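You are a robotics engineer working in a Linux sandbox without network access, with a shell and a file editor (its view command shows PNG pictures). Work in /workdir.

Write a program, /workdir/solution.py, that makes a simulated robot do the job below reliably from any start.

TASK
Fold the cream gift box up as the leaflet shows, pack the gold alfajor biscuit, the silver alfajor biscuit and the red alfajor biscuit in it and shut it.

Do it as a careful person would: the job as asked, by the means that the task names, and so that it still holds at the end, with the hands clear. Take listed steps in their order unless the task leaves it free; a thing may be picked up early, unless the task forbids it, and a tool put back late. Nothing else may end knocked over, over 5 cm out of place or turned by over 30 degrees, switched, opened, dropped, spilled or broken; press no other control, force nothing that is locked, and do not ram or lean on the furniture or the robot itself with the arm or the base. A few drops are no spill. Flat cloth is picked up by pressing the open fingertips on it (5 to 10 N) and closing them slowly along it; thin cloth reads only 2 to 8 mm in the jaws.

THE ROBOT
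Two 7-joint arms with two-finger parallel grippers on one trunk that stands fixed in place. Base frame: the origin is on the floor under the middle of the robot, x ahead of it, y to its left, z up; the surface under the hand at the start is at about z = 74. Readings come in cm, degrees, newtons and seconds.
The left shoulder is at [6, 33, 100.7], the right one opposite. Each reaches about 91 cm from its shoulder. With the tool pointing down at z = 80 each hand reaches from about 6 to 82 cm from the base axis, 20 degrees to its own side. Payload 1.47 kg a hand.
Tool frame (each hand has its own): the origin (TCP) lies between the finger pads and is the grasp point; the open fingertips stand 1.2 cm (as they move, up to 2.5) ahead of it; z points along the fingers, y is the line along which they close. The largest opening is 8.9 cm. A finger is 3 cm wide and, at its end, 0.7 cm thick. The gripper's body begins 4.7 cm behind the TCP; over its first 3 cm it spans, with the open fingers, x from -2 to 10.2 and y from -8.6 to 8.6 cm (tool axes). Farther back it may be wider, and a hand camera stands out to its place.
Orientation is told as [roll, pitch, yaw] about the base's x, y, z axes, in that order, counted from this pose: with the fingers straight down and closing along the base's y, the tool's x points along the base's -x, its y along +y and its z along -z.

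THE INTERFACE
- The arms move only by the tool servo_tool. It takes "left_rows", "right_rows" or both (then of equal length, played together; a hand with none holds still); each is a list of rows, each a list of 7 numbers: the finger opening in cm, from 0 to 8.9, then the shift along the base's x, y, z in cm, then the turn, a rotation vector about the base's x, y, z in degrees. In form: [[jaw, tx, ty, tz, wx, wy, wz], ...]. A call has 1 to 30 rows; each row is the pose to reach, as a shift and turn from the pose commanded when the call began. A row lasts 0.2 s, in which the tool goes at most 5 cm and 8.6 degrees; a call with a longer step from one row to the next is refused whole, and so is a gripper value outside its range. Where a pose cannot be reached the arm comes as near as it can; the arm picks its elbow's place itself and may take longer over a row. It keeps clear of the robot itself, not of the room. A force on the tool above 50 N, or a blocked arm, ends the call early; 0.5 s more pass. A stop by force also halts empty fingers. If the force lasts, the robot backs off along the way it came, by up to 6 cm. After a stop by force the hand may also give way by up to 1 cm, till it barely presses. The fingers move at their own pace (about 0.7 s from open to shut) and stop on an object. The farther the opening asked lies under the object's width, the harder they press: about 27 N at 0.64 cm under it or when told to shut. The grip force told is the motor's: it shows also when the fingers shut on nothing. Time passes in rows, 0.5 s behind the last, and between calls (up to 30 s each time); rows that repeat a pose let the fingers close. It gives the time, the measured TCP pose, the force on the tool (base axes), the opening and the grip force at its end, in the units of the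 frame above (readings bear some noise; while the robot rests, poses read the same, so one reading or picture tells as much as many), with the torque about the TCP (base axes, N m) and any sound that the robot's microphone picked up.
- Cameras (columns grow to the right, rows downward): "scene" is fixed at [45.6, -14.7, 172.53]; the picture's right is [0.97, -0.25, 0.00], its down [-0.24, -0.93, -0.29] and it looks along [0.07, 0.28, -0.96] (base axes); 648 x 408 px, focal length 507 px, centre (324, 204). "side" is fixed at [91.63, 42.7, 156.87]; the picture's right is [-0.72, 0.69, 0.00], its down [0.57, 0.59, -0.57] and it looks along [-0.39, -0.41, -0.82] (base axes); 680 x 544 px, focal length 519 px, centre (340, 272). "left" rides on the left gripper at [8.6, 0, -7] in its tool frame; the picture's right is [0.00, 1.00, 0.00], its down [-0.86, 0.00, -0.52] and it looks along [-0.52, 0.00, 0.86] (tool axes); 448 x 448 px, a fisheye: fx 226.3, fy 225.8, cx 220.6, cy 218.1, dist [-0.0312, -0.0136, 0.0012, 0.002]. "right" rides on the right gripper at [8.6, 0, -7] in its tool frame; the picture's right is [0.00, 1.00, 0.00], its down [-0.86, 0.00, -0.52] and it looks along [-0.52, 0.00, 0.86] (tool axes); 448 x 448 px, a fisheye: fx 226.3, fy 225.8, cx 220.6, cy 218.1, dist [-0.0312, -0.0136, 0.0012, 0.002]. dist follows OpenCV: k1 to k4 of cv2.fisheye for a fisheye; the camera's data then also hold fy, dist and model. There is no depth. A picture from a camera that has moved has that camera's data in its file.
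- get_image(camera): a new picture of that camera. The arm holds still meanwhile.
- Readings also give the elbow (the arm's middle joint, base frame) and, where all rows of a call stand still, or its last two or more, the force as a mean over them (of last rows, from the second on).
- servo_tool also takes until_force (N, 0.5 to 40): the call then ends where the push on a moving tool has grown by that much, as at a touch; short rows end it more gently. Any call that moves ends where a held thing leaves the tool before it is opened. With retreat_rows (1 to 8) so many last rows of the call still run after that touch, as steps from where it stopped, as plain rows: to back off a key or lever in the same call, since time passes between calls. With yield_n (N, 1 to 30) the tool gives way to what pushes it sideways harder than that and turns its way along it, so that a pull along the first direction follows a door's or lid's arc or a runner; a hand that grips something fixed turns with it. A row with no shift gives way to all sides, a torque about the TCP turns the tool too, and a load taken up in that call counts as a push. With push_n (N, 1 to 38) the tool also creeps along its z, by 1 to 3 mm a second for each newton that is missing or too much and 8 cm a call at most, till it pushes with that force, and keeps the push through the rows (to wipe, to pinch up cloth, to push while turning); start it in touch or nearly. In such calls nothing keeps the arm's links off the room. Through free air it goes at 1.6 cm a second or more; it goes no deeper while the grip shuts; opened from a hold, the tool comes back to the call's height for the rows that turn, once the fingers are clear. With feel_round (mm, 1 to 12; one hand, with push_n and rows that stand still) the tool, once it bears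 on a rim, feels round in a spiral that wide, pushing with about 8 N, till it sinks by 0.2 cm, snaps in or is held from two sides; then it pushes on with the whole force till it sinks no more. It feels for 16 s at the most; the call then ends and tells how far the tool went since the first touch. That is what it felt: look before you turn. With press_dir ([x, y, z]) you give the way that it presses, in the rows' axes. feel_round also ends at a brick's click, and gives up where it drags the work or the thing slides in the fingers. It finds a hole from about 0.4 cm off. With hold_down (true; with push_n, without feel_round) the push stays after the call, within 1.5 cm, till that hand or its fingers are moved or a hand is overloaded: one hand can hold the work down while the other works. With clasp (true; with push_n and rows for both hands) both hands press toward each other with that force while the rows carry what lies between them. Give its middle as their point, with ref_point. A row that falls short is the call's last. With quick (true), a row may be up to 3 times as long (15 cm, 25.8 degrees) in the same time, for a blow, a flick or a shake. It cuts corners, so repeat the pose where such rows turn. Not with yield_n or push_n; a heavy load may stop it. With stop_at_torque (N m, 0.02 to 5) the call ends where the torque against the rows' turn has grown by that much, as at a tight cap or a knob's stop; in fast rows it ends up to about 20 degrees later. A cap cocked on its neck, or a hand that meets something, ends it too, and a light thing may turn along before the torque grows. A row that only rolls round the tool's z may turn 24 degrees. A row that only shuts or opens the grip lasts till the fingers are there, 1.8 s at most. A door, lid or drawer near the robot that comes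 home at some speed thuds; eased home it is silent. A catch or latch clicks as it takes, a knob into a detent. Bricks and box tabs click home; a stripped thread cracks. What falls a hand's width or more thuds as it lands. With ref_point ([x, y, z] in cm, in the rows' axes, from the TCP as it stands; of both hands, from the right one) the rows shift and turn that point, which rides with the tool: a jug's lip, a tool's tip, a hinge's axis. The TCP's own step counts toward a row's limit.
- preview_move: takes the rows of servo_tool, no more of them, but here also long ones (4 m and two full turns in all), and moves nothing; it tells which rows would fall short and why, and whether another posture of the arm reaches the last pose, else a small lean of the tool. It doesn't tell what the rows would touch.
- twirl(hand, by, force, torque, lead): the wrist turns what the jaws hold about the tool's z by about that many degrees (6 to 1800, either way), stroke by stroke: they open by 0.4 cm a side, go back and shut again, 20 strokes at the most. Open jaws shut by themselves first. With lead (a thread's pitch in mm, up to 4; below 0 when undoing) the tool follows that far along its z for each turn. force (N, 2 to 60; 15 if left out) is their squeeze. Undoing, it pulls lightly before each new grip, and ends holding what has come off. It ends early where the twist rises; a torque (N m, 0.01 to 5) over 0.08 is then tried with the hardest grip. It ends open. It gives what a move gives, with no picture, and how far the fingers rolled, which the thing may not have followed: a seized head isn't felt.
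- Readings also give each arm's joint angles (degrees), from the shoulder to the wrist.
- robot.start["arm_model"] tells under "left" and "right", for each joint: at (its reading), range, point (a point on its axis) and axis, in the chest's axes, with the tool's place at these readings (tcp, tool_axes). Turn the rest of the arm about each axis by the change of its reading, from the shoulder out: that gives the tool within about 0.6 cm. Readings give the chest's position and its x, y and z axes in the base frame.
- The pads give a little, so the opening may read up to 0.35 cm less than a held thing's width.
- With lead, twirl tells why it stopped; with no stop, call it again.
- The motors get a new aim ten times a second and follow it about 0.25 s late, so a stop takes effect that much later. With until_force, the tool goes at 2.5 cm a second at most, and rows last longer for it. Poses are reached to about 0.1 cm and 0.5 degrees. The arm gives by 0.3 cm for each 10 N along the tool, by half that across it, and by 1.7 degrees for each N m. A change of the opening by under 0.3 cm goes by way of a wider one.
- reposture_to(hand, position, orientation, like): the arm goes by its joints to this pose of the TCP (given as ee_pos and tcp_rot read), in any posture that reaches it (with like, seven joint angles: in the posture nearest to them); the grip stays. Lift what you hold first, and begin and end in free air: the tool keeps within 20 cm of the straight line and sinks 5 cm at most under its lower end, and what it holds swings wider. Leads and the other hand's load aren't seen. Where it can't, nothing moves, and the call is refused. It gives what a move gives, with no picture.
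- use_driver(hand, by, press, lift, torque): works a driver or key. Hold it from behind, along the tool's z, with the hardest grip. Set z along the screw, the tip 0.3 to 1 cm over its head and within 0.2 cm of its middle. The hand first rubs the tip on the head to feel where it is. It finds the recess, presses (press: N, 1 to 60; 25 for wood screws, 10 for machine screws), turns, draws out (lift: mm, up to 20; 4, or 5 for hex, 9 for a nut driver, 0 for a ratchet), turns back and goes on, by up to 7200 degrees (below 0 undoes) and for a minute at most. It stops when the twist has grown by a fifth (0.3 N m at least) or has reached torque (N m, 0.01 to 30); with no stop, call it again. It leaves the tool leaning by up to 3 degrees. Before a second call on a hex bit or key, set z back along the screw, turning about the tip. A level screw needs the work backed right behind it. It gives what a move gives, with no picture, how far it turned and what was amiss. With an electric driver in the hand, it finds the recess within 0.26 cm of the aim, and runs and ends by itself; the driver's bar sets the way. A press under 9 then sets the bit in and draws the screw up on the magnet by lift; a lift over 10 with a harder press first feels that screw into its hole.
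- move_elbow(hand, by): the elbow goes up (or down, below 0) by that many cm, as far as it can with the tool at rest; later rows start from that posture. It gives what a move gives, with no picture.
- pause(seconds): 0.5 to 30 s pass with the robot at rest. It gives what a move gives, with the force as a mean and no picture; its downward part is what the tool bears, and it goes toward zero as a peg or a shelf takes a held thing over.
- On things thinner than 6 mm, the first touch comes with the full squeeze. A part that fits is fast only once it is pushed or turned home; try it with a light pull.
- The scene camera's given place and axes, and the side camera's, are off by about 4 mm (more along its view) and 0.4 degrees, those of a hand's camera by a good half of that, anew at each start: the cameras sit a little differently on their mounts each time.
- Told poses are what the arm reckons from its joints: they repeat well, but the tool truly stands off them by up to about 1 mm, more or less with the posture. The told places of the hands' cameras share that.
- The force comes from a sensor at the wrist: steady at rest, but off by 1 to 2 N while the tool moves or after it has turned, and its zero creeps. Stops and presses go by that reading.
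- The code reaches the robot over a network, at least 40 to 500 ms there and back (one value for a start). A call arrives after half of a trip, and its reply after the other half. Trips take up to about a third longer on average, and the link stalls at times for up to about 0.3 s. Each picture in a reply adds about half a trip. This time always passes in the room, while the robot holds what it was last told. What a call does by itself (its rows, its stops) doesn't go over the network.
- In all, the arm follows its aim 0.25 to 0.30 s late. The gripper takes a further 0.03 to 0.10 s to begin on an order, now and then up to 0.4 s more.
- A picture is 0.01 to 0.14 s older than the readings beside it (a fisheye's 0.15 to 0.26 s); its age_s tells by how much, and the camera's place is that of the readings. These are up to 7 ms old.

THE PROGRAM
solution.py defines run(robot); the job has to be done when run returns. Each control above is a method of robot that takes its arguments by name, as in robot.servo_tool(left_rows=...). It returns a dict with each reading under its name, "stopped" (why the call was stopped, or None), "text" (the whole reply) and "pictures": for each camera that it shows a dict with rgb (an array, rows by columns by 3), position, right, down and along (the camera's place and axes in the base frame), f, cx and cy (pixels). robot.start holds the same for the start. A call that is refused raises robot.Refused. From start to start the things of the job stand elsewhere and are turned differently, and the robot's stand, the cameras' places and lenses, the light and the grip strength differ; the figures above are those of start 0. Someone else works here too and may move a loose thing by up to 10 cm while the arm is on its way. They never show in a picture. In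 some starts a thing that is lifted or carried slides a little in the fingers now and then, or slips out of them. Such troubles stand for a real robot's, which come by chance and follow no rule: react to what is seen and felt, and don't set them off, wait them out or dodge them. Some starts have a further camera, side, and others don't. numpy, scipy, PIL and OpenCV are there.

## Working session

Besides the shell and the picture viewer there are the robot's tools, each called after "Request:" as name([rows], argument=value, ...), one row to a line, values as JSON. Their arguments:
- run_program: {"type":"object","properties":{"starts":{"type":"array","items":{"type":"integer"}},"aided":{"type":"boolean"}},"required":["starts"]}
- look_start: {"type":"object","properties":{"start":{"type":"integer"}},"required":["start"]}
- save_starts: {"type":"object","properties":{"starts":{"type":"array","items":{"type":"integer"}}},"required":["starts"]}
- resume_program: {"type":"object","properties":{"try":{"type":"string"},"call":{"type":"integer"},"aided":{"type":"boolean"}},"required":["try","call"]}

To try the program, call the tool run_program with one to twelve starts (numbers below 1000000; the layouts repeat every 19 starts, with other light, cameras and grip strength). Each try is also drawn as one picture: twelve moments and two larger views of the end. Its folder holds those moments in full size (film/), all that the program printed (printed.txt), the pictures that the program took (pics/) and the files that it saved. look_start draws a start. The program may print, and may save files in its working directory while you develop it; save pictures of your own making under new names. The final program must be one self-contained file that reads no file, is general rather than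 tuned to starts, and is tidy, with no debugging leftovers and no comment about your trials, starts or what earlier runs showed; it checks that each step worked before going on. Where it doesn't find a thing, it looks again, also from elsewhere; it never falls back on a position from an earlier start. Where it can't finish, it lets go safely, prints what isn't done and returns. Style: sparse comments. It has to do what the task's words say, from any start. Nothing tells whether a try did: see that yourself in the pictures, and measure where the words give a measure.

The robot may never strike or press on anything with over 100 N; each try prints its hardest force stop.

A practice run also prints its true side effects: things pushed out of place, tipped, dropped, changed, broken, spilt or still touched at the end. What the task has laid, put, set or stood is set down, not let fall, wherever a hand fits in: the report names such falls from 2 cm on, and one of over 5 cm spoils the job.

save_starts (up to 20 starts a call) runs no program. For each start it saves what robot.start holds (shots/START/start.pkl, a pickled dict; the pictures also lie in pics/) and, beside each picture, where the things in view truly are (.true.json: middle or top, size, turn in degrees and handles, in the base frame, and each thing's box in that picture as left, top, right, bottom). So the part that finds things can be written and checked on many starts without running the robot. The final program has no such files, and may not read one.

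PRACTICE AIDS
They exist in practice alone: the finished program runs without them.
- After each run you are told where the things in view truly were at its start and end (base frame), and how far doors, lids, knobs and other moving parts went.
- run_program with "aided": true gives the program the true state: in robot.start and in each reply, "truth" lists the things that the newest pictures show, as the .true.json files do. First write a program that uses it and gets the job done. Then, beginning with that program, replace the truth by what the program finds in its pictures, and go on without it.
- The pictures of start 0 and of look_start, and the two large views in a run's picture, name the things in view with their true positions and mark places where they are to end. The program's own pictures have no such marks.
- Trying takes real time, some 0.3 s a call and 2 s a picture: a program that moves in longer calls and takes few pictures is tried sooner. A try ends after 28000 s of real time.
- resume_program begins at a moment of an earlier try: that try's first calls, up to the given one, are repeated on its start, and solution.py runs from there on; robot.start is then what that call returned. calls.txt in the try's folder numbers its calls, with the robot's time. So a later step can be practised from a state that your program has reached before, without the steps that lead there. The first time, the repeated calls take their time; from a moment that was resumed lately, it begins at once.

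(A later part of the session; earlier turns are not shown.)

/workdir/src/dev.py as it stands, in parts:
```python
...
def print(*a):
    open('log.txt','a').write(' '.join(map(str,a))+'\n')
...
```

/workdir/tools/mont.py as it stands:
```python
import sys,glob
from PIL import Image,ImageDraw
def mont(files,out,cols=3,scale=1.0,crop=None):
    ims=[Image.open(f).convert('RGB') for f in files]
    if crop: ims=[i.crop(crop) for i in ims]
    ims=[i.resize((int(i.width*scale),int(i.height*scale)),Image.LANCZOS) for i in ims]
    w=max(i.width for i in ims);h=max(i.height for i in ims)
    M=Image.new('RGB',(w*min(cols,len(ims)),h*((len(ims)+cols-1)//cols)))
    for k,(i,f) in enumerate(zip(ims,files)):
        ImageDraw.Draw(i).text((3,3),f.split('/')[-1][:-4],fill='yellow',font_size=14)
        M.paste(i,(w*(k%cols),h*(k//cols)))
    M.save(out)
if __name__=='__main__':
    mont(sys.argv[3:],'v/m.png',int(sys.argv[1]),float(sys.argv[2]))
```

View /workdir/v/m.png

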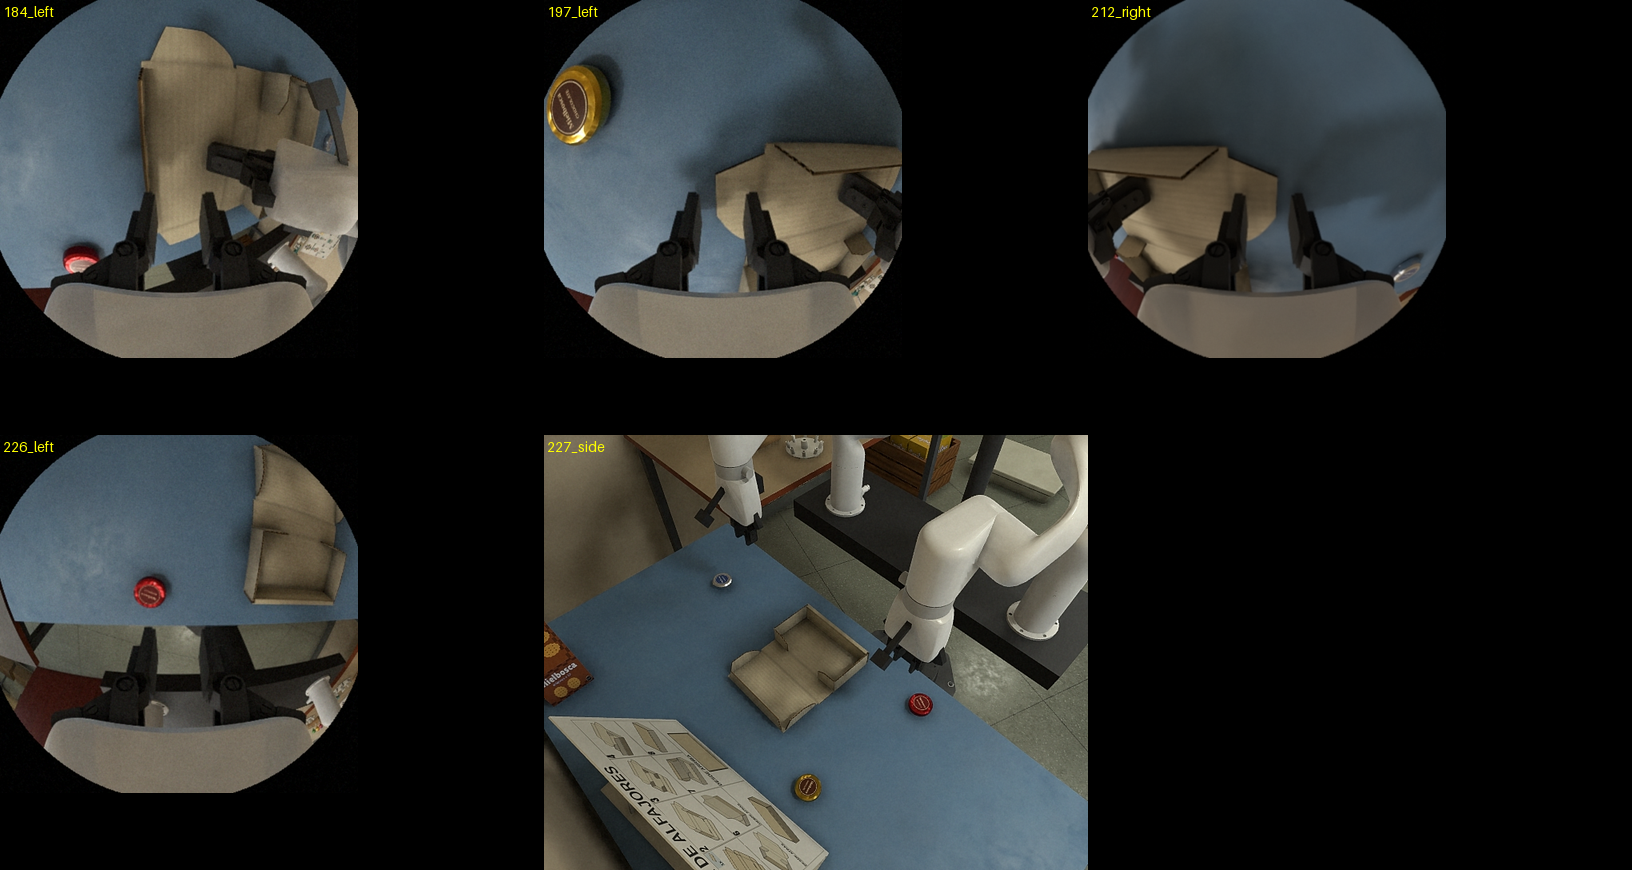

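```bash
cd /workdir && ls . src exp tools && cat build.sh tools/last.sh && cat src/a_motion.py
```

```text
.:
__pycache__
build.sh
exp
pics
runs
shots
solution.py
src
start0
tools
v

exp:
base.py
e1.py
e10.py
e11.py
e12.py
e13.py
e14.py
e15.py
e16.py
e2.py
e3.py
e4.py
e5.py
e6.py
e7.py
e8.py
e9.py
lib1.py

src:
a_motion.py
d_fold.py
dev.py

tools:
cam.py
geom0.py
last.sh
mont.py
#!/bin/bash
cd /workdir
if [ -n "$1" ]; then cat src/[a-z]_*.py src/dev.py $1 > solution.py; else cat src/[a-z]_*.py > solution.py; fi
python3 -m py_compile solution.py; date
#!/bin/bash
cd /workdir; date; n=$(ls runs | sort | tail -1 | cut -c1-3)
for d in runs/${n}_*; do echo $d; cut -c1-230 $d/log.txt | tail -${1:-200}; done
f=$(ls runs/${n}_*/pics/*.png | grep -v /000_ | tail -${2:-6}); [ -n "$f" ] && python3 tools/mont.py 3 ${3:-1} $f
"""Folds the gift box as its leaflet shows, packs the three alfajores and shuts it."""
import re

import cv2
import numpy as np
from scipy import ndimage, optimize
from scipy.spatial.transform import Rotation

HANDS = ("left", "right")
SIGN = {"left": 1, "right": -1}
OTHER = {"left": "right", "right": "left"}
TABLE = 74.0
CARD = 0.3
FINGER = 0.7
OPEN = 8.9
STIFFNESS = 11.0  # N for each cm that a hand is sent into an obstacle
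UP = np.array([0.0, 0.0, 1.0])
POSTURE = [60, -25, -40, 120, -18, 78, 30]


class Failed(Exception):
    pass


def vec(*values):
    return np.array(values, float)


def sin(a):
    return np.sin(np.radians(a))


def cos(a):
    return np.cos(np.radians(a))


def wrap(a, period=360.0):
    return (a + period / 2) % period - period / 2


def heading(a):
    return vec(cos(a), sin(a), 0)


def bearing(v):
    return np.degrees(np.arctan2(v[1], v[0]))


def turn(axis, angle):
    return Rotation.from_rotvec(np.asarray(axis, float) * angle, degrees=True).as_matrix()


def turn_between(a, b):
    return Rotation.from_matrix(b @ a.T).as_rotvec(degrees=True)


def finger_length(jaw):
    """How far the fingertips stand ahead of the TCP; they swing on 5.5 cm links."""
    return np.sqrt(5.5 ** 2 - (jaw / 2 - 0.9) ** 2) - 2.95


class Pose:
    def __init__(self, pos, rot, jaw):
        self.pos, self.rot, self.jaw = np.array(pos, float), rot, float(np.clip(jaw, 0, OPEN))

    @classmethod
    def at_tip(cls, tip, rot, jaw):
        return cls(tip + rot @ UP * finger_length(jaw), rot, jaw)

    @property
    def tip(self):
        return self.pos - self.rot @ UP * finger_length(self.jaw)

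    def moved(self, by):
        return Pose(self.pos + by, self.rot, self.jaw)

    def with_jaw(self, jaw):
        return Pose(self.pos, self.rot, jaw)

    def at_height(self, height):
        return self.moved(UP * (TABLE + height - self.tip[2]))

    def toward(self, goal, t):
        rot = turn(turn_between(self.rot, goal.rot), t) @ self.rot
        return Pose(self.pos + (goal.pos - self.pos) * t, rot, self.jaw + (goal.jaw - self.jaw) * t)


class Arms:
    """Absolute paths for the two hands on top of the robot's relative rows."""

    def __init__(self, robot):
        self.robot = robot
        self.reading = robot.pause(seconds=0.5)
        self.aim = {h: self.pose(h) for h in HANDS}
        self.zero = {h: np.zeros(3) for h in HANDS}
        self.heard = ""

    def pose(self, hand):
        r = self.reading
        rot = Rotation.from_euler("xyz", r[hand + "_tcp_rot"], degrees=True).as_matrix()
        return Pose(r[hand + "_ee_pos"], rot, r[hand + "_gripper_width"])

    def force(self, hand):
        return np.array(self.reading[hand + "_wrist_force"]) - self.zero[hand]

    def tare(self, *hands):
        for h in hands:
            self.zero[h] = np.array(self.reading[h + "_wrist_force"])

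    def rows(self, hand, poses):
        start = self.aim[hand]
        return [[p.jaw, *(p.pos - start.pos).tolist(), *turn_between(start.rot, p.rot).tolist()] for p in poses]

    def subdivide(self, paths, step):
        dense, last = {h: [] for h in paths}, dict(self.aim)
        for i in range(max(map(len, paths.values()))):
            goal = {h: path[min(i, len(path) - 1)] for h, path in paths.items()}
            need = max(max(np.linalg.norm(g.pos - last[h].pos) / step,
                           np.linalg.norm(turn_between(last[h].rot, g.rot)) / 8.2) for h, g in goal.items())
            n = max(1, int(np.ceil(need - 1e-6)))
            for h, g in goal.items():
                dense[h] += [last[h].toward(g, (j + 1) / n) for j in range(n)]
            last = goal
        return dense

    def move(self, paths, step=4.0, stop_on_loss=False, **options):
        """Plays a pose or a list of poses for each hand; returns why it ended early, if it did."""
        paths = {h: [p] if isinstance(p, Pose) else list(p) for h, p in paths.items()}
        while all(paths.values()):
            dense = self.subdivide(paths, step)
            rows = {h + "_rows": self.rows(h, d[:30]) for h, d in dense.items()}
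            self.reading = reply = self.robot.servo_tool(**rows, **options)
            self.heard += " ".join(line for line in reply["text"].splitlines() if "sound" in line or "heard" in line)
            why, done = reply["stopped"], 30
            if why:
                row = re.search(r"stopped in row (\d+)", reply["text"])
                done = int(row.group(1)) if row else 30
            short = [h for h in dense if h + " hand out of reach" in reply["text"]]
            for h, d in dense.items():
                self.aim[h] = d[:done][-1]
            wanted = dict(self.aim)
            for h in HANDS if why else short:
                self.aim[h] = self.pose(h).with_jaw(wanted[h].jaw)
            if short:
                return "out of reach"
            if why and (stop_on_loss or "left the tool" not in reply["text"]):
                return why
            paths = {h: d[done:] for h, d in dense.items()}
            if why:  # a stop also lets off a hand that was pressing
                paths = {h: paths.get(h) or [wanted[h]] for h in HANDS}
        return None

    def go(self, paths, step=4.0):
        why = self.move(paths, step)
        if why:
            raise Failed("a move ended early (%s)" % why)

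    def wait(self, seconds):
        self.reading = self.robot.pause(seconds=seconds)

    def travel(self, goals, height):
        """Up to a clear height, across, and down to each hand's goal."""
        paths = {}
        for h, goal in goals.items():
            start = self.aim[h]
            rise = start.at_height(max(height, start.tip[2] - TABLE))
            over = goal.at_height(max(height, goal.tip[2] - TABLE))
            paths[h] = [rise, rise, over, over, goal]
        self.go(paths)

    def reposture(self, hand, pose):
        angles = Rotation.from_matrix(pose.rot).as_euler("xyz", degrees=True)
        self.reading = self.robot.reposture_to(hand=hand, position=pose.pos.tolist(),
                                               orientation=angles.tolist(), like=POSTURE)
        self.aim[hand] = self.pose(hand).with_jaw(self.aim[hand].jaw)

    def press(self, hand, direction, newtons, limit):
        """Advances along direction until the hand pushes that hard; False if it met nothing."""
        start = self.aim[hand].pos
        for _ in range(6):
            force = self.force(hand)
            missing = newtons + force @ direction
            if abs(missing) < max(1.2, 0.15 * newtons):
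                return True
            room = limit - (self.aim[hand].pos - start) @ direction
            if room < 0.01 and missing > 0:
                break
            self.go({hand: self.aim[hand].moved(direction * min(missing / STIFFNESS, room))}, 0.5)
        return -self.force(hand) @ direction > 0.6 * newtons
```

```bash
cd /workdir && cat src/d_fold.py src/dev.py exp/lib1.py
```

```text
class Crease:
    """A level fold line: u runs outward from it along the table and z up from the table."""

    def __init__(self, origin, outward):
        self.origin, self.out = origin, heading(outward)
        self.along = np.cross(UP, self.out)
        self.yaw = 180 + wrap(outward - 90, 180)
        self.hand = "left" if self.out[1] > 0 else "right"

    def point(self, u, z, along=0.0):
        return self.origin + self.out * u + UP * z + self.along * along

    def pose(self, u, z, lean, jaw, edge=0.0, along=0.0):
        """The hand leans outward; the point of its tips that lies edge cm outward of their middle is at u, z."""
        tilt = turn(self.along, lean)
        return Pose.at_tip(self.point(u, z, along) - tilt @ self.out * edge, tilt @ turn(UP, self.yaw), jaw)

    def pad(self, u, z, lean, jaw=3.0):
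        return self.pose(u, z, lean, jaw, jaw / 2)

    def pad_at(self, pose):
        across = pose.rot[:, 1] * np.sign(pose.rot[:, 1] @ self.out)
        d = pose.tip + across * pose.jaw / 2 - self.origin
        return vec(d @ self.out, d[2])


def outer_face(radius, angle):
    """u, z of a point on the outside of a panel that stands at angle."""
    return vec(radius * cos(angle) + CARD / 2 * sin(angle), CARD / 2 + radius * sin(angle) - CARD / 2 * cos(angle))


class Folder:
    def __init__(self, arms, eyes):
        self.arms, self.eyes, self.box = arms, eyes, eyes.box

    def crease(self, x, y, outward):
        return Crease(self.box.point(x, y), self.box.angle + outward)

    def bear_down(self, hand, newtons):
        arms = self.arms
        arms.tare(hand)
        # A loaded arm creeps away from its shoulder, so the push is aimed a little toward it.
        inward = vec(6, 33 * SIGN[hand], 0) - arms.aim[hand].pos * vec(1, 1, 0)
        down = -UP + 0.2 * inward / np.linalg.norm(inward)
        touch = arms.aim[hand].at_height(0.5)
        arms.go({hand: [touch, touch.moved(down * newtons / STIFFNESS)]}, 0.5)
        if not arms.press(hand, -UP, newtons, 1.5):
            raise Failed("found nothing to hold down")

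    def pry(self, crease, length, squeeze, angle):
        """Lifts a flat panel by friction on its edge, so that it keeps a set and a finger fits under it."""
        arms, hand = self.arms, crease.hand
        arms.tare(hand)
        arms.go({hand: crease.pad(length + 1.0, -0.15, 7)}, 0.4)
        if not arms.press(hand, -UP, 3.5, 0.8):
            return False
        arms.go({hand: arms.aim[hand].moved(-crease.out * (0.9 + squeeze / STIFFNESS))}, 0.4)
        if not arms.press(hand, -crease.out, squeeze, 1.2):
            return False
        u, z = crease.pad_at(arms.pose(hand))
        crease.origin = crease.point(u - length, 0)
        radius = crease.pad_at(arms.aim[hand])[0]
        arms.go({hand: [crease.pad(radius * cos(a), z + radius * sin(a), 7) for a in np.linspace(0, angle, 8)]}, 0.6)
        arms.wait(2)
        held = arms.force(hand) @ crease.out > 0.3 * squeeze
        u, z = crease.pad_at(arms.pose(hand))
        arms.go({hand: [crease.pad(u, z, 7), crease.pad(length + 1.0, z + 0.3, 7)]}, 0.6)
        return held

    def sweep(self, crease, length, peak, start=10):
        arms, hand = self.arms, crease.hand
        arms.go({hand: [crease.pad(length + 1.0, 0.9, 20), crease.pad(length + 0.8, 0.15, 20)]}, 0.8)
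        path = [crease.pad(length - 0.3, 0.15, 20)]
        for a in np.arange(start, peak + 1, 10):
            lean = np.interp(a, [70, 140], [20, 28])
            bite = np.interp(a, [40, 90], [0.5, 0.9])
            if a < 70:
                u, z = outer_face(length, a) - bite * vec(sin(lean), cos(lean)) - vec(0.25, 0)
            else:
                u, z = outer_face(length - bite, a + 3)
            path.append(crease.pad(u, z, lean))
        arms.go({hand: path}, 0.7)
        arms.wait(8)
        back = [crease.pad(*outer_face(length - 0.6, a), 25) for a in np.linspace(peak, 70, 5)]
        arms.go({hand: back + [back[-1].at_height(6.5)]}, 1.5)

    def hold(self, crease, u, newtons, ready, lean=24):
        holder = OTHER[crease.hand]
        self.arms.travel({holder: crease.pose(u, 1.2, -lean, 0), crease.hand: ready}, 7)
        self.bear_down(holder, newtons)

    def side(self, sign):
        crease = self.crease(0, 10.15 * sign, 90 * sign)
        self.hold(crease, -10, 20, crease.pad(5.35, 1, 7))
        print(self.pry(crease, 4.35, 10, 36))
        self.sweep(crease, 4.35, 140)

    def ear(self, sign, end, peak=150):
        """Swings the ear at one end of a raised side into the box."""
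        crease = self.crease(5.3 * end, 10.15 * sign, 90 * sign)
        away = heading(self.box.angle) * end

        def finger(a, gap=0.0, z=1.6):
            ear, normal = away * cos(a) - crease.out * sin(a), away * sin(a) + crease.out * cos(a)
            corner = away * 1.5 * np.clip(a / 30, 0, 1) + crease.out * FINGER * np.clip((90 - a) / 15, -1, 1)
            return Pose.at_tip(crease.point(0.2, z) + ear * 3.4 + normal * (0.15 + gap) + corner, turn(UP, crease.yaw), 0)

        self.arms.travel({crease.hand: finger(0, 2.5)}, 6)
        self.arms.go({crease.hand: [finger(a) for a in np.arange(0, peak + 1, 15)]}, 1.2)
        self.arms.wait(3)
        self.arms.go({crease.hand: [finger(a) for a in (125, 100, 80)] + [finger(80, z=6)]}, 2)

import pickle, builtins
np.set_printoptions(precision=2,suppress=True,linewidth=200)
def print(*a):
    open('log.txt','a').write(' '.join(map(str,a))+'\n')
class TrueBox:
    def point(s,x,y,z=0): return vec(s.x,s.y,TABLE)+turn(UP,s.angle)@vec(x,y,z)
class Spy:
    def __init__(s,robot):
        s._r=robot; s.start=robot.start; s.Refused=robot.Refused; s.seen={}; s.n=0; s._note(robot.start)
    def _note(s,r):
        s.seen={e['name'][15:] if e['name'].startswith('cream') else e['name']+str(i):e for i,e in enumerate(r.get('truth',[]))}
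    def state(s):
        t=''
        if '' in s.seen:
            b=s.seen['']; t+=' box%s %.0f/%.0f'%(b['centre'],wrap(b['yaw']+90),b['tilt'])
        for n,e in sorted(s.seen.items()):
            if 'now' in e and abs(e['now'])>1.5: t+=' %s=%.0f'%(''.join(x[0] for x in n.split()).upper(),e['now'])
        return t
    def __getattr__(s,name):
        def call(**kw):
            import sys
            r=getattr(s._r,name)(**kw); s._note(r); s.n+=1
            f=sys._getframe(1)
            while f.f_code.co_name in('move','go','travel') : f=f.f_back
            if 'left_ee_pos' in r:
                t='%d %.0fs %s'%(s.n,r['time_s'],f.f_code.co_name)
                for h in HANDS:
                    p=Pose(r[h+'_ee_pos'],Rotation.from_euler('xyz',r[h+'_tcp_rot'],degrees=True).as_matrix(),r[h+'_gripper_width'])
                    F=r[h+'_wrist_force']
                    if h+'_rows' in kw or kw.get('hand')==h: t+=' %s(%.1f %.1f %.2f w%.1f)'%(h[0].upper(),*(p.tip-UP*TABLE),p.jaw)
                    if np.linalg.norm(F)>1.2: t+=' F%s(%.0f %.0f %.0f)'%(h[0],*F)
                st=s.state(); old=getattr(s,'_st','').split() if '_st' in s.__dict__ else []
                box,_,rest=st.partition('/'); parts=[x for x in rest.split()[1:] if x not in old]
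                if st[:st.find('/')+3]!=s.__dict__.get('_st','')[:st.find('/')+3]: t+=box+'/'+(rest.split() or [''])[0]
                s._st=st
                print(t,*parts)
                extra=[l[:170] for l in r['text'].split('\n') if not l.startswith(('left_','right_','time_s','chest')) and 'joints allow' not in l]
                if extra: print('   !',extra)
            return r
        return call
class TrueEyes:
    def __init__(s,robot): s.robot=robot; s.box=TrueBox(); s.locate()
    def locate(s):
        seen=s.robot.seen; b=seen['']; s.box.x,s.box.y=b['centre'][:2]; s.box.angle=b['yaw']+90
def mark(self,tag,*cams):
    for c in cams: self.arms.robot.get_image(camera=c)
    r=self.arms.reading
    print('==',tag,self.arms.robot.state(), *([np.round(r[h+'_joint angles']).astype(int) for h in HANDS] if cams else []))
Folder.mark=mark
def biscuits(robot):
    return [vec(*e['centre']) for n,e in robot.seen.items() if n.startswith('alf')]
def park(arms,hand,src,dst):
    rot=turn(UP,180)
    g=Pose.at_tip(vec(src[0],src[1],TABLE+.35),rot,5.3); d=Pose.at_tip(vec(dst[0],dst[1],TABLE+.4),rot,5.3)
    arms.travel({hand:g.with_jaw(OPEN)},7)
    arms.go({hand:g.with_jaw(4.9)})
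    print('grip',arms.reading[hand+'_grasp_force'],arms.reading[hand+'_gripper_width'])
    arms.travel({hand:d.with_jaw(4.9)},2)
    arms.go({hand:[d.with_jaw(7),d.with_jaw(7),d.with_jaw(7).at_height(7)]})
def shift(self,spots,pivot,goal,by):
    arms,box=self.arms,self.box
    pts=sorted((box.point(*s) for s in spots),key=lambda p:-(turn(UP,by/2)@p)[1])
    c=box.point(*pivot); out=bearing(pts[0]-pts[1])
    arms.travel({h:Crease(p,out+180*i).pose(0,1.2,15,0) for i,(h,p) in enumerate(zip(HANDS,pts))},7)
    for h in HANDS: self.bear_down(h,6)
    st=dict(arms.aim)
    arms.go({h:[Pose(c+(goal-c)*t+turn(UP,by*t)@(p.pos-c),turn(UP,by*t)@p.rot,0) for t in np.linspace(0,1,20)] for h,p in st.items()},1.5)
    arms.go({h:[arms.aim[h].at_height(1),arms.aim[h].at_height(7)] for h in HANDS},2)
Folder.shift=shift
def inner_face(r,fw,k):
    d=lambda a:vec(cos(a),sin(a))
    return vec(0,.15)+4.3*d(fw)+.69*d(fw+k/2)+r*d(fw+k)+.15*d(fw+k-90)
HOME={h:Pose(vec(50,24*SIGN[h],94),turn(UP,180),3) for h in HANDS}
def carry(self,c,pivot,goal,by,u=0,w=0):
    arms,h=self.arms,c.hand
    arms.travel({h:c.pose(u+.2,1.8,0,3.5),OTHER[h]:HOME[OTHER[h]]},7)
    p=c.pose(u,1.8,0,w)
    arms.go({h:[p.with_jaw(3.5),p,p,p]})
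    o=self.box.point(*pivot)
    arms.go({h:[Pose(o+(goal-o)*t+turn(UP,by*t)@(p.pos-o),turn(UP,by*t)@p.rot,w) for t in np.linspace(0,1,20)]},1.5)
    a=arms.aim[h].with_jaw(3.5)
    arms.go({h:[a,a,a.at_height(7)]},2)
Folder.carry=carry
def chain(r,fw,wt,iw=0,off=0):
    d=lambda a:vec(cos(a),sin(a))
    return vec(0,.15)+4.3*d(fw)+.69*d(fw+wt)+r*d(fw+wt+iw)+off*d(fw+wt+iw-90)
def roll_pose(c,fw,wt,iw,r=3.0,gap=0):
    phi=fw+wt+iw; lean=35; w=4.8
    u,z=chain(r,fw,wt,iw,.15+gap+max(0,.7*sin(180-lean-phi)))
    if phi>190:
        lean=np.degrees(np.arctan2(z-(4.45-r),.15-u)); w=np.hypot(z-(4.45-r),.15-u)
    return c.pose(u,z,lean,w,-w/2)
def resync(arms):
    arms.go({h:arms.aim[h].moved(UP*3) for h in HANDS})
    for h in HANDS: arms.aim[h]=arms.pose(h).with_jaw(arms.aim[h].jaw)
def overbend(self,c,L,peak,dwell=6):
    arms,h=self.arms,c.hand
    def P(a,gap=0):
        u,z=outer_face(L-.9,a)+vec(sin(a),-cos(a))*gap
        return c.pose(u,z,25,0,.7*np.clip((a-155)/15,-1,1))
    arms.travel({h:P(75,1.2)},6)
    arms.go({h:[P(a) for a in np.linspace(75,peak,10)]+[P(peak,-.4)]},.7); arms.wait(dwell)
    arms.go({h:[P(a,.2) for a in np.linspace(peak,90,6)]+[P(90,1).at_height(7)]},1.2)
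Folder.overbend=overbend
```

```bash
cd /workdir && n=$(wc -l < exp/lib1.py); for e in 10 14 15 16; do echo "#### e$e"; sed -n '/^def run/,$p' exp/e$e.py; done; cat tools/cam.py
```

```text
#### e10
def run(robot):
    robot=Spy(robot); arms=Arms(robot); eyes=TrueEyes(robot); f=Folder(arms,eyes); box=eyes.box
    park(arms,'right',(53.8,-16.1),(55,-32))
    eyes.locate(); f.side(1)
    eyes.locate(); f.side(-1)
    eyes.locate(); f.ear(-1,-1); f.ear(-1,1)
    c=f.crease(0,10.15,90); f.hold(c,-11,12,c.pose(3,7,0,0))
    eyes.locate(); f.ear(1,-1); f.ear(1,1)
    eyes.locate(); f.carry(f.crease(0,10.15,90),(4.3,0),vec(57,2,TABLE),90-wrap(box.angle))
    arms.travel(HOME,7)
    eyes.locate(); f.mark('turned','scene')
    c=f.crease(-5.65,0,180); h=c.hand; L=9.15
    f.hold(c,-8,20,c.pad(L+1,1,7),38)
    print(f.pry(c,L,8,42))
    f.mark('pried')
    arms.go({h:[c.pad(L+1,.9,20),c.pad(L+.8,.15,20)]},.8)
    path=[c.pad(L-.3,.15,20)]
    for a in np.arange(10,91,10):
        bite=np.interp(a,[40,80],[.5,2.86]); lean=np.interp(a,[60,90],[20,0])
        u,z=outer_face(L,a)-bite*vec(sin(lean),cos(lean))-vec(.25,0)*(a<70)
        path.append(c.pad(u,z,lean))
    arms.go({h:path[:5]},1); arms.go({h:path[5:]},1); f.mark('90')
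    P=lambda fw,k,w=0:c.pose(*chain(1.3,fw,k),90-fw-k,w)
    arms.go({h:[P(85,5)]*4},.4)
    for fw,k in((65,30),(45,55),(25,80),(10,100)): arms.go({h:P(fw,k)},.5)
    arms.wait(7); f.mark('kinked','right','left')
    arms.go({h:[P(30,75),P(50,50)]},.5)
    a=arms.aim[h].with_jaw(4.4); arms.go({h:[a,a,a]})
    arms.go({h:[a.at_height(10)]})
    f.mark('up','right','side')
#### e14
def run(robot):
    robot=Spy(robot); arms=Arms(robot); eyes=TrueEyes(robot); f=Folder(arms,eyes); box=eyes.box
    c=f.crease(-5.65,0,180); h=c.hand
    P=lambda fw,k,w=0:c.pose(*chain(-.45,fw,k),90-fw-k,w)
    arms.go({h:c.pad(.15,4.7,0)},.5); arms.wait(3)
    arms.go({h:[P(90,0)]*4},.4); f.mark('pinch','right')
    for fw,k in((65,30),(45,55),(25,78),(15,90)): arms.go({h:P(fw,k)},.5)
    arms.wait(7); f.mark('kinked','right')
    arms.go({h:[P(30,75),P(50,50)]},.5)
    a=arms.aim[h].with_jaw(4.8); arms.go({h:[a,a,a]})
    arms.travel({h:roll_pose(c,35,45,0,gap=1)},10)
    for q in((52,52,0),(68,60,3),(80,72,5),(87,86,8),(90,95,15),(90,95,40),(90,93,65),(90,90,90)):
        p=roll_pose(c,*q)
        if q[2]>20: p=p.moved(-UP*.6).with_jaw(p.jaw-.3)
        arms.go({h:p},.3)
        if q[2] in(15,65): f.mark(q,'right')
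    arms.wait(5); f.mark('shut','right')
    a=arms.aim[h].with_jaw(4); arms.go({h:[a,a,a]}); arms.go({h:a.at_height(9)}); f.mark('end','right')
#### e15
def run(robot):
    robot=Spy(robot); arms=Arms(robot); eyes=TrueEyes(robot); f=Folder(arms,eyes); box=eyes.box
    c=f.crease(-5.65,0,180); h=c.hand
    arms.aim[h]=roll_pose(c,90,93,65).moved(-UP*.6).with_jaw(2.1)
    arms.go({h:c.pose(-.9,1.1,-6,2.1)},.3)
    arms.aim[h]=arms.aim[h].with_jaw(0)
    for i in range(12):
        w=arms.pose(h).jaw
        if w<1.1: break
        arms.go({h:[c.pose(.15-w/2+.6,1.2,l,0) for l in ((-6,-6,-3,0,3,6) if i==0 else (6,6,6))]},.3); print(arms.reading[h+'_grasp_force'])
    arms.go({h:[c.pose(-.35,1.0,-3,0)]*3},.3)
    arms.go({h:[c.pose(-.35,1.0,0,.9),c.pose(-.35,.6,0,.9)]},.2)
    a=arms.aim[h].with_jaw(4); arms.go({h:[a,a,a]})
    arms.travel({h:c.pose(-.55,5.3,0,0)},7); arms.tare(h)
    for z in (4.2,3.6,3.0): arms.go({h:c.pose(-.55,z,0,0)},.3)
    arms.wait(4)
    arms.go({h:arms.aim[h].at_height(8)})
    eyes.locate()
    c=f.crease(5.65,0,0); h=c.hand; L=18.05
    f.hold(c,-3,20,c.pad(L+1,1,7),24)
    print(f.pry(c,L,6,25))
    f.mark('end','left','side')
#### e16
def run(robot):
    robot=Spy(robot); arms=Arms(robot); resync(arms); eyes=TrueEyes(robot); f=Folder(arms,eyes); box=eyes.box
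    c=f.crease(20.25,0,0); L=3.45
    f.hold(c,-7,32,c.pad(L+1,1,7),32)
    print(f.pry(c,L,14,40))
    f.sweep(c,L,130); f.mark('flap','left')
    f.overbend(c,L,160)
    eyes.locate(); f.carry(f.crease(-5.3,0,180),(4.3,0),vec(56,2,TABLE),-wrap(box.angle),w=.6)
    for s in (1,-1):
        eyes.locate(); c=f.crease(16.2,9.7*s,90*s); L=3.55
        f.hold(c,-9,20,c.pad(L+1,1,7),24); f.mark('wing',c.hand)
        print(f.pry(c,L,10,38))
        f.sweep(c,L,150)
    arms.travel(HOME,7)
    f.mark('end','left','side')
import numpy as np,cv2
def project(p,P):
    P=np.asarray(P,float); d=P-np.asarray(p['position'])
    x=d@np.asarray(p['right']);y=d@np.asarray(p['down']);z=d@np.asarray(p['along'])
    if p.get('model')=='fisheye':
        r=np.hypot(x,y);t=np.arctan2(r,z);k=p['dist']
        td=t*(1+k[0]*t**2+k[1]*t**4+k[2]*t**6+k[3]*t**8);s=td/np.maximum(r,1e-9)
        return np.stack([p['cx']+p['f']*x*s,p['cy']+p['fy']*y*s],-1)
    return np.stack([p['cx']+p['f']*x/z,p['cy']+p['f']*y/z],-1)
def ortho(p,c,th,xr,yr,res,z=74.3):
    xs=np.arange(xr[0],xr[1],1/res);ys=np.arange(yr[1],yr[0],-1/res)
    X,Y=np.meshgrid(xs,ys)
    P=np.stack([c[0]+np.cos(th)*X-np.sin(th)*Y,c[1]+np.sin(th)*X+np.cos(th)*Y,0*X+z],-1)
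    uv=project(p,P).astype(np.float32)
    return cv2.remap(p['rgb'],uv[...,0],uv[...,1],cv2.INTER_CUBIC)
```

```bash
cd /workdir && ls runs/023_start0 runs/023_start0/pics runs/023_start0/film; tail -15 runs/023_start0/log.txt | cut -c1-250; python3 - <<'E'
import json
d=json.load(open('shots/0/pics/000_scene.true.json')) if __import__('os').path.exists('shots/0/pics/000_scene.true.json') else None
if d:
    for t in d['things']: print({k:v for k,v in t.items() if k!='box'})
E
ls shots/0 shots/0/pics
```

```text
runs/023_start0:
calls.txt
film
film.png
log.txt
pics
printed.txt
solution.py

runs/023_start0/film:
00_277s.png
01_293s.png
02_308s.png
03_326s.png
04_343s.png
05_366s.png
06_366s.png
07_386s.png
08_407s.png
09_437s.png
10_461s.png
11_484s.png

runs/023_start0/pics:
184_left.json
184_left.png
197_left.json
197_left.png
212_right.json
212_right.png
226_left.json
226_left.png
227_side.json
227_side.png
== wing  box[51.7, 2.2, 74.2] 0/0 IW=87 LBE=88 LLW=85 LS=90 LF=96 RBE=86 RS=90 WT=92 [ 39  57 -29  74  59  57 -12] [ 38  52 -29  77  36  57  -1]
44 448s pry Fl(-3 2 19) R(68.0 -10.5 0.23 w3.0)
45 450s press Fl(-3 2 18) R(68.0 -10.5 0.22 w3.0) Fr(-2 -0 4)
46 452s pry Fl(-3 2 18) R(68.1 -9.4 0.19 w3.1) Fr(-2 -8 6)
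47 453s press Fl(-3 2 18) R(68.1 -9.3 0.20 w3.2) Fr(-4 -10 6)
48 456s pry Fl(-3 4 19) R(68.1 -8.8 1.70 w3.2) Fr(-0 -10 -0) box[51.7, 2.4, 74.2] 0/0 RLW=26
49 459s wait Fl(-3 4 19) Fr(-0 -10 0) RLW=27
50 461s pry Fl(-3 4 19) R(68.0 -10.4 2.24 w3.0) Fr(-1 -0 -1) RLW=10
True
51 462s sweep Fl(-3 4 19) R(68.0 -10.3 0.83 w3.0) Fr(-2 -0 -1)
52 467s sweep Fl(-3 4 18) R(68.1 -3.7 2.62 w3.0) Fr(-1 -1 2) RLW=144
53 476s wait Fl(-2 3 18) Fr(-1 -1 2) RLW=145
54 479s sweep Fl(-2 3 19) R(67.9 -7.2 6.61 w3.0) Fr(-2 -0 -1) RLW=86
55 482s run L(50.0 24.1 17.55 w3.0) Fl(1 1 0) R(50.0 -24.0 17.56 w3.0) Fr(-1 -0 -1) box[51.6, 2.4, 74.2] 0/0 FW=89
== end  box[51.6, 2.4, 74.2] 0/0 FW=89 IW=87 LBE=88 LLW=85 LS=90 RBE=86 RLW=86 RS=90 WT=92 [ 74  -4 -61 124  -4  59  15] [ 50  -3 -38 124  -2  58  13]
{'name': 'cream gift box', 'centre': [57.4, 5.3, 74.1], 'size': [20.3, 11.3, 0.3], 'yaw': -94.0, 'tilt': 0, 'foot_top_z': [74.0, 74.3]}
{'name': 'alfajor biscuit', 'centre': [76.2, 24.5, 74.9], 'size': [5.3, 5.3, 1.8], 'yaw': 19.0, 'tilt': 0, 'foot_top_z': [74.0, 75.8]}
{'name': 'cream gift box inside', 'top': [57.5, 5.3, 74.3], 'size': [17.6, 7.6], 'yaw': -94.0}
{'name': 'alfajor biscuit', 'centre': [53.8, -16.1, 74.9], 'size': [5.3, 5.3, 1.8], 'yaw': -102.0, 'tilt': 0, 'foot_top_z': [74.0, 75.8]}
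{'name': 'alfajor biscuit', 'centre': [45.9, 28.4, 74.9], 'size': [5.3, 5.3, 1.8], 'yaw': 66.0, 'tilt': 0, 'foot_top_z': [74.0, 75.8]}
{'name': 'cream gift box right front ear', 'centre': [48.4, -6.3, 74.1], 'handles': [[46.4, -5.7, 74.1]], 'moves': 'turns', 'axis': [0.08, 1.0, 0.0], 'pivot': [51.1, -6.6, 74.1], 'now': -0.0, 'shut_open': [90.0, 0.0]}
{'name': 'cream gift box left front ear', 'centre': [50.3, 18.2, 74.1], 'handles': [[48.2, 17.5, 74.1]], 'moves': 'turns', 'axis': [0.08, 1.0, 0.0], 'pivot': [53.0, 18.1, 74.1], 'now': -0.0, 'shut_open': [90.0, 0.0]}
{'name': 'cream gift box right side', 'centre': [56.4, -7.0, 74.1], 'moves': 'turns', 'axis': [-1.0, 0.08, 0.0], 'pivot': [56.6, -4.8, 74.1], 'now': 0.0, 'shut_open': [90.0, 0.0]}
{'name': 'cream gift box left side', 'centre': [58.3, 17.6, 74.1], 'moves': 'turns', 'axis': [1.0, -0.08, 0.0], 'pivot': [58.2, 15.4, 74.1], 'now': 0.0, 'shut_open': [90.0, 0.0]}
{'name': 'cream gift box wall top', 'centre': [47.1, 6.1, 74.1], 'moves': 'turns', 'axis': [0.08, 1.0, 0.0], 'pivot': [47.4, 6.1, 74.1], 'now': -0.0, 'shut_open': [90.0, 0.0]}
{'name': 'cream gift box inner wall', 'centre': [44.7, 6.3, 74.1], 'handles': [[43.3, 6.4, 74.1]], 'moves': 'turns', 'axis': [0.08, 1.0, 0.0], 'pivot': [46.8, 6.2, 74.1], 'now': -0.0, 'shut_open': [90.0, 0.0]}
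{'name': 'cream gift box front wall', 'centre': [49.6, 5.9, 74.1], 'moves': 'turns', 'axis': [0.08, 1.0, 0.0], 'pivot': [51.7, 5.8, 74.1], 'now': -0.0, 'shut_open': [90.0, 0.0]}
{'name': 'cream gift box right back ear', 'centre': [64.1, -7.5, 74.1], 'handles': [[66.0, -7.3, 74.1]], 'moves': 'turns', 'axis': [-0.08, -1.0, 0.0], 'pivot': [61.7, -7.4, 74.1], 'now': 0.0, 'shut_open': [90.0, 0.0]}
{'name': 'cream gift box left back ear', 'centre': [66.1, 17.0, 74.1], 'handles': [[67.8, 16.0, 74.1]], 'moves': 'turns', 'axis': [-0.08, -1.0, 0.0], 'pivot': [63.6, 17.2, 74.1], 'now': 0.0, 'shut_open': [90.0, 0.0]}
{'name': 'cream gift box back wall', 'centre': [65.2, 4.7, 74.1], 'moves': 'turns', 'axis': [-0.08, -1.0, 0.0], 'pivot': [63.0, 4.9, 74.1], 'now': -0.0, 'shut_open': [90.0, 0.0]}
{'name': 'cream gift box right lid wing', 'centre': [71.8, -7.1, 74.1], 'handles': [[72.7, -8.3, 74.1]], 'moves': 'turns', 'axis': [-1.0, 0.08, 0.0], 'pivot': [71.7, -5.5, 74.1], 'now': 0.0, 'shut_open': [90.0, 0.0]}
shots/0:
pics
start.pkl

shots/0/pics:
000_left.json
000_left.png
000_left.true.json
000_right.json
000_right.png
000_right.true.json
000_scene.json
000_scene.png
000_scene.true.json
000_side.json
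000_side.png
000_side.true.json
```

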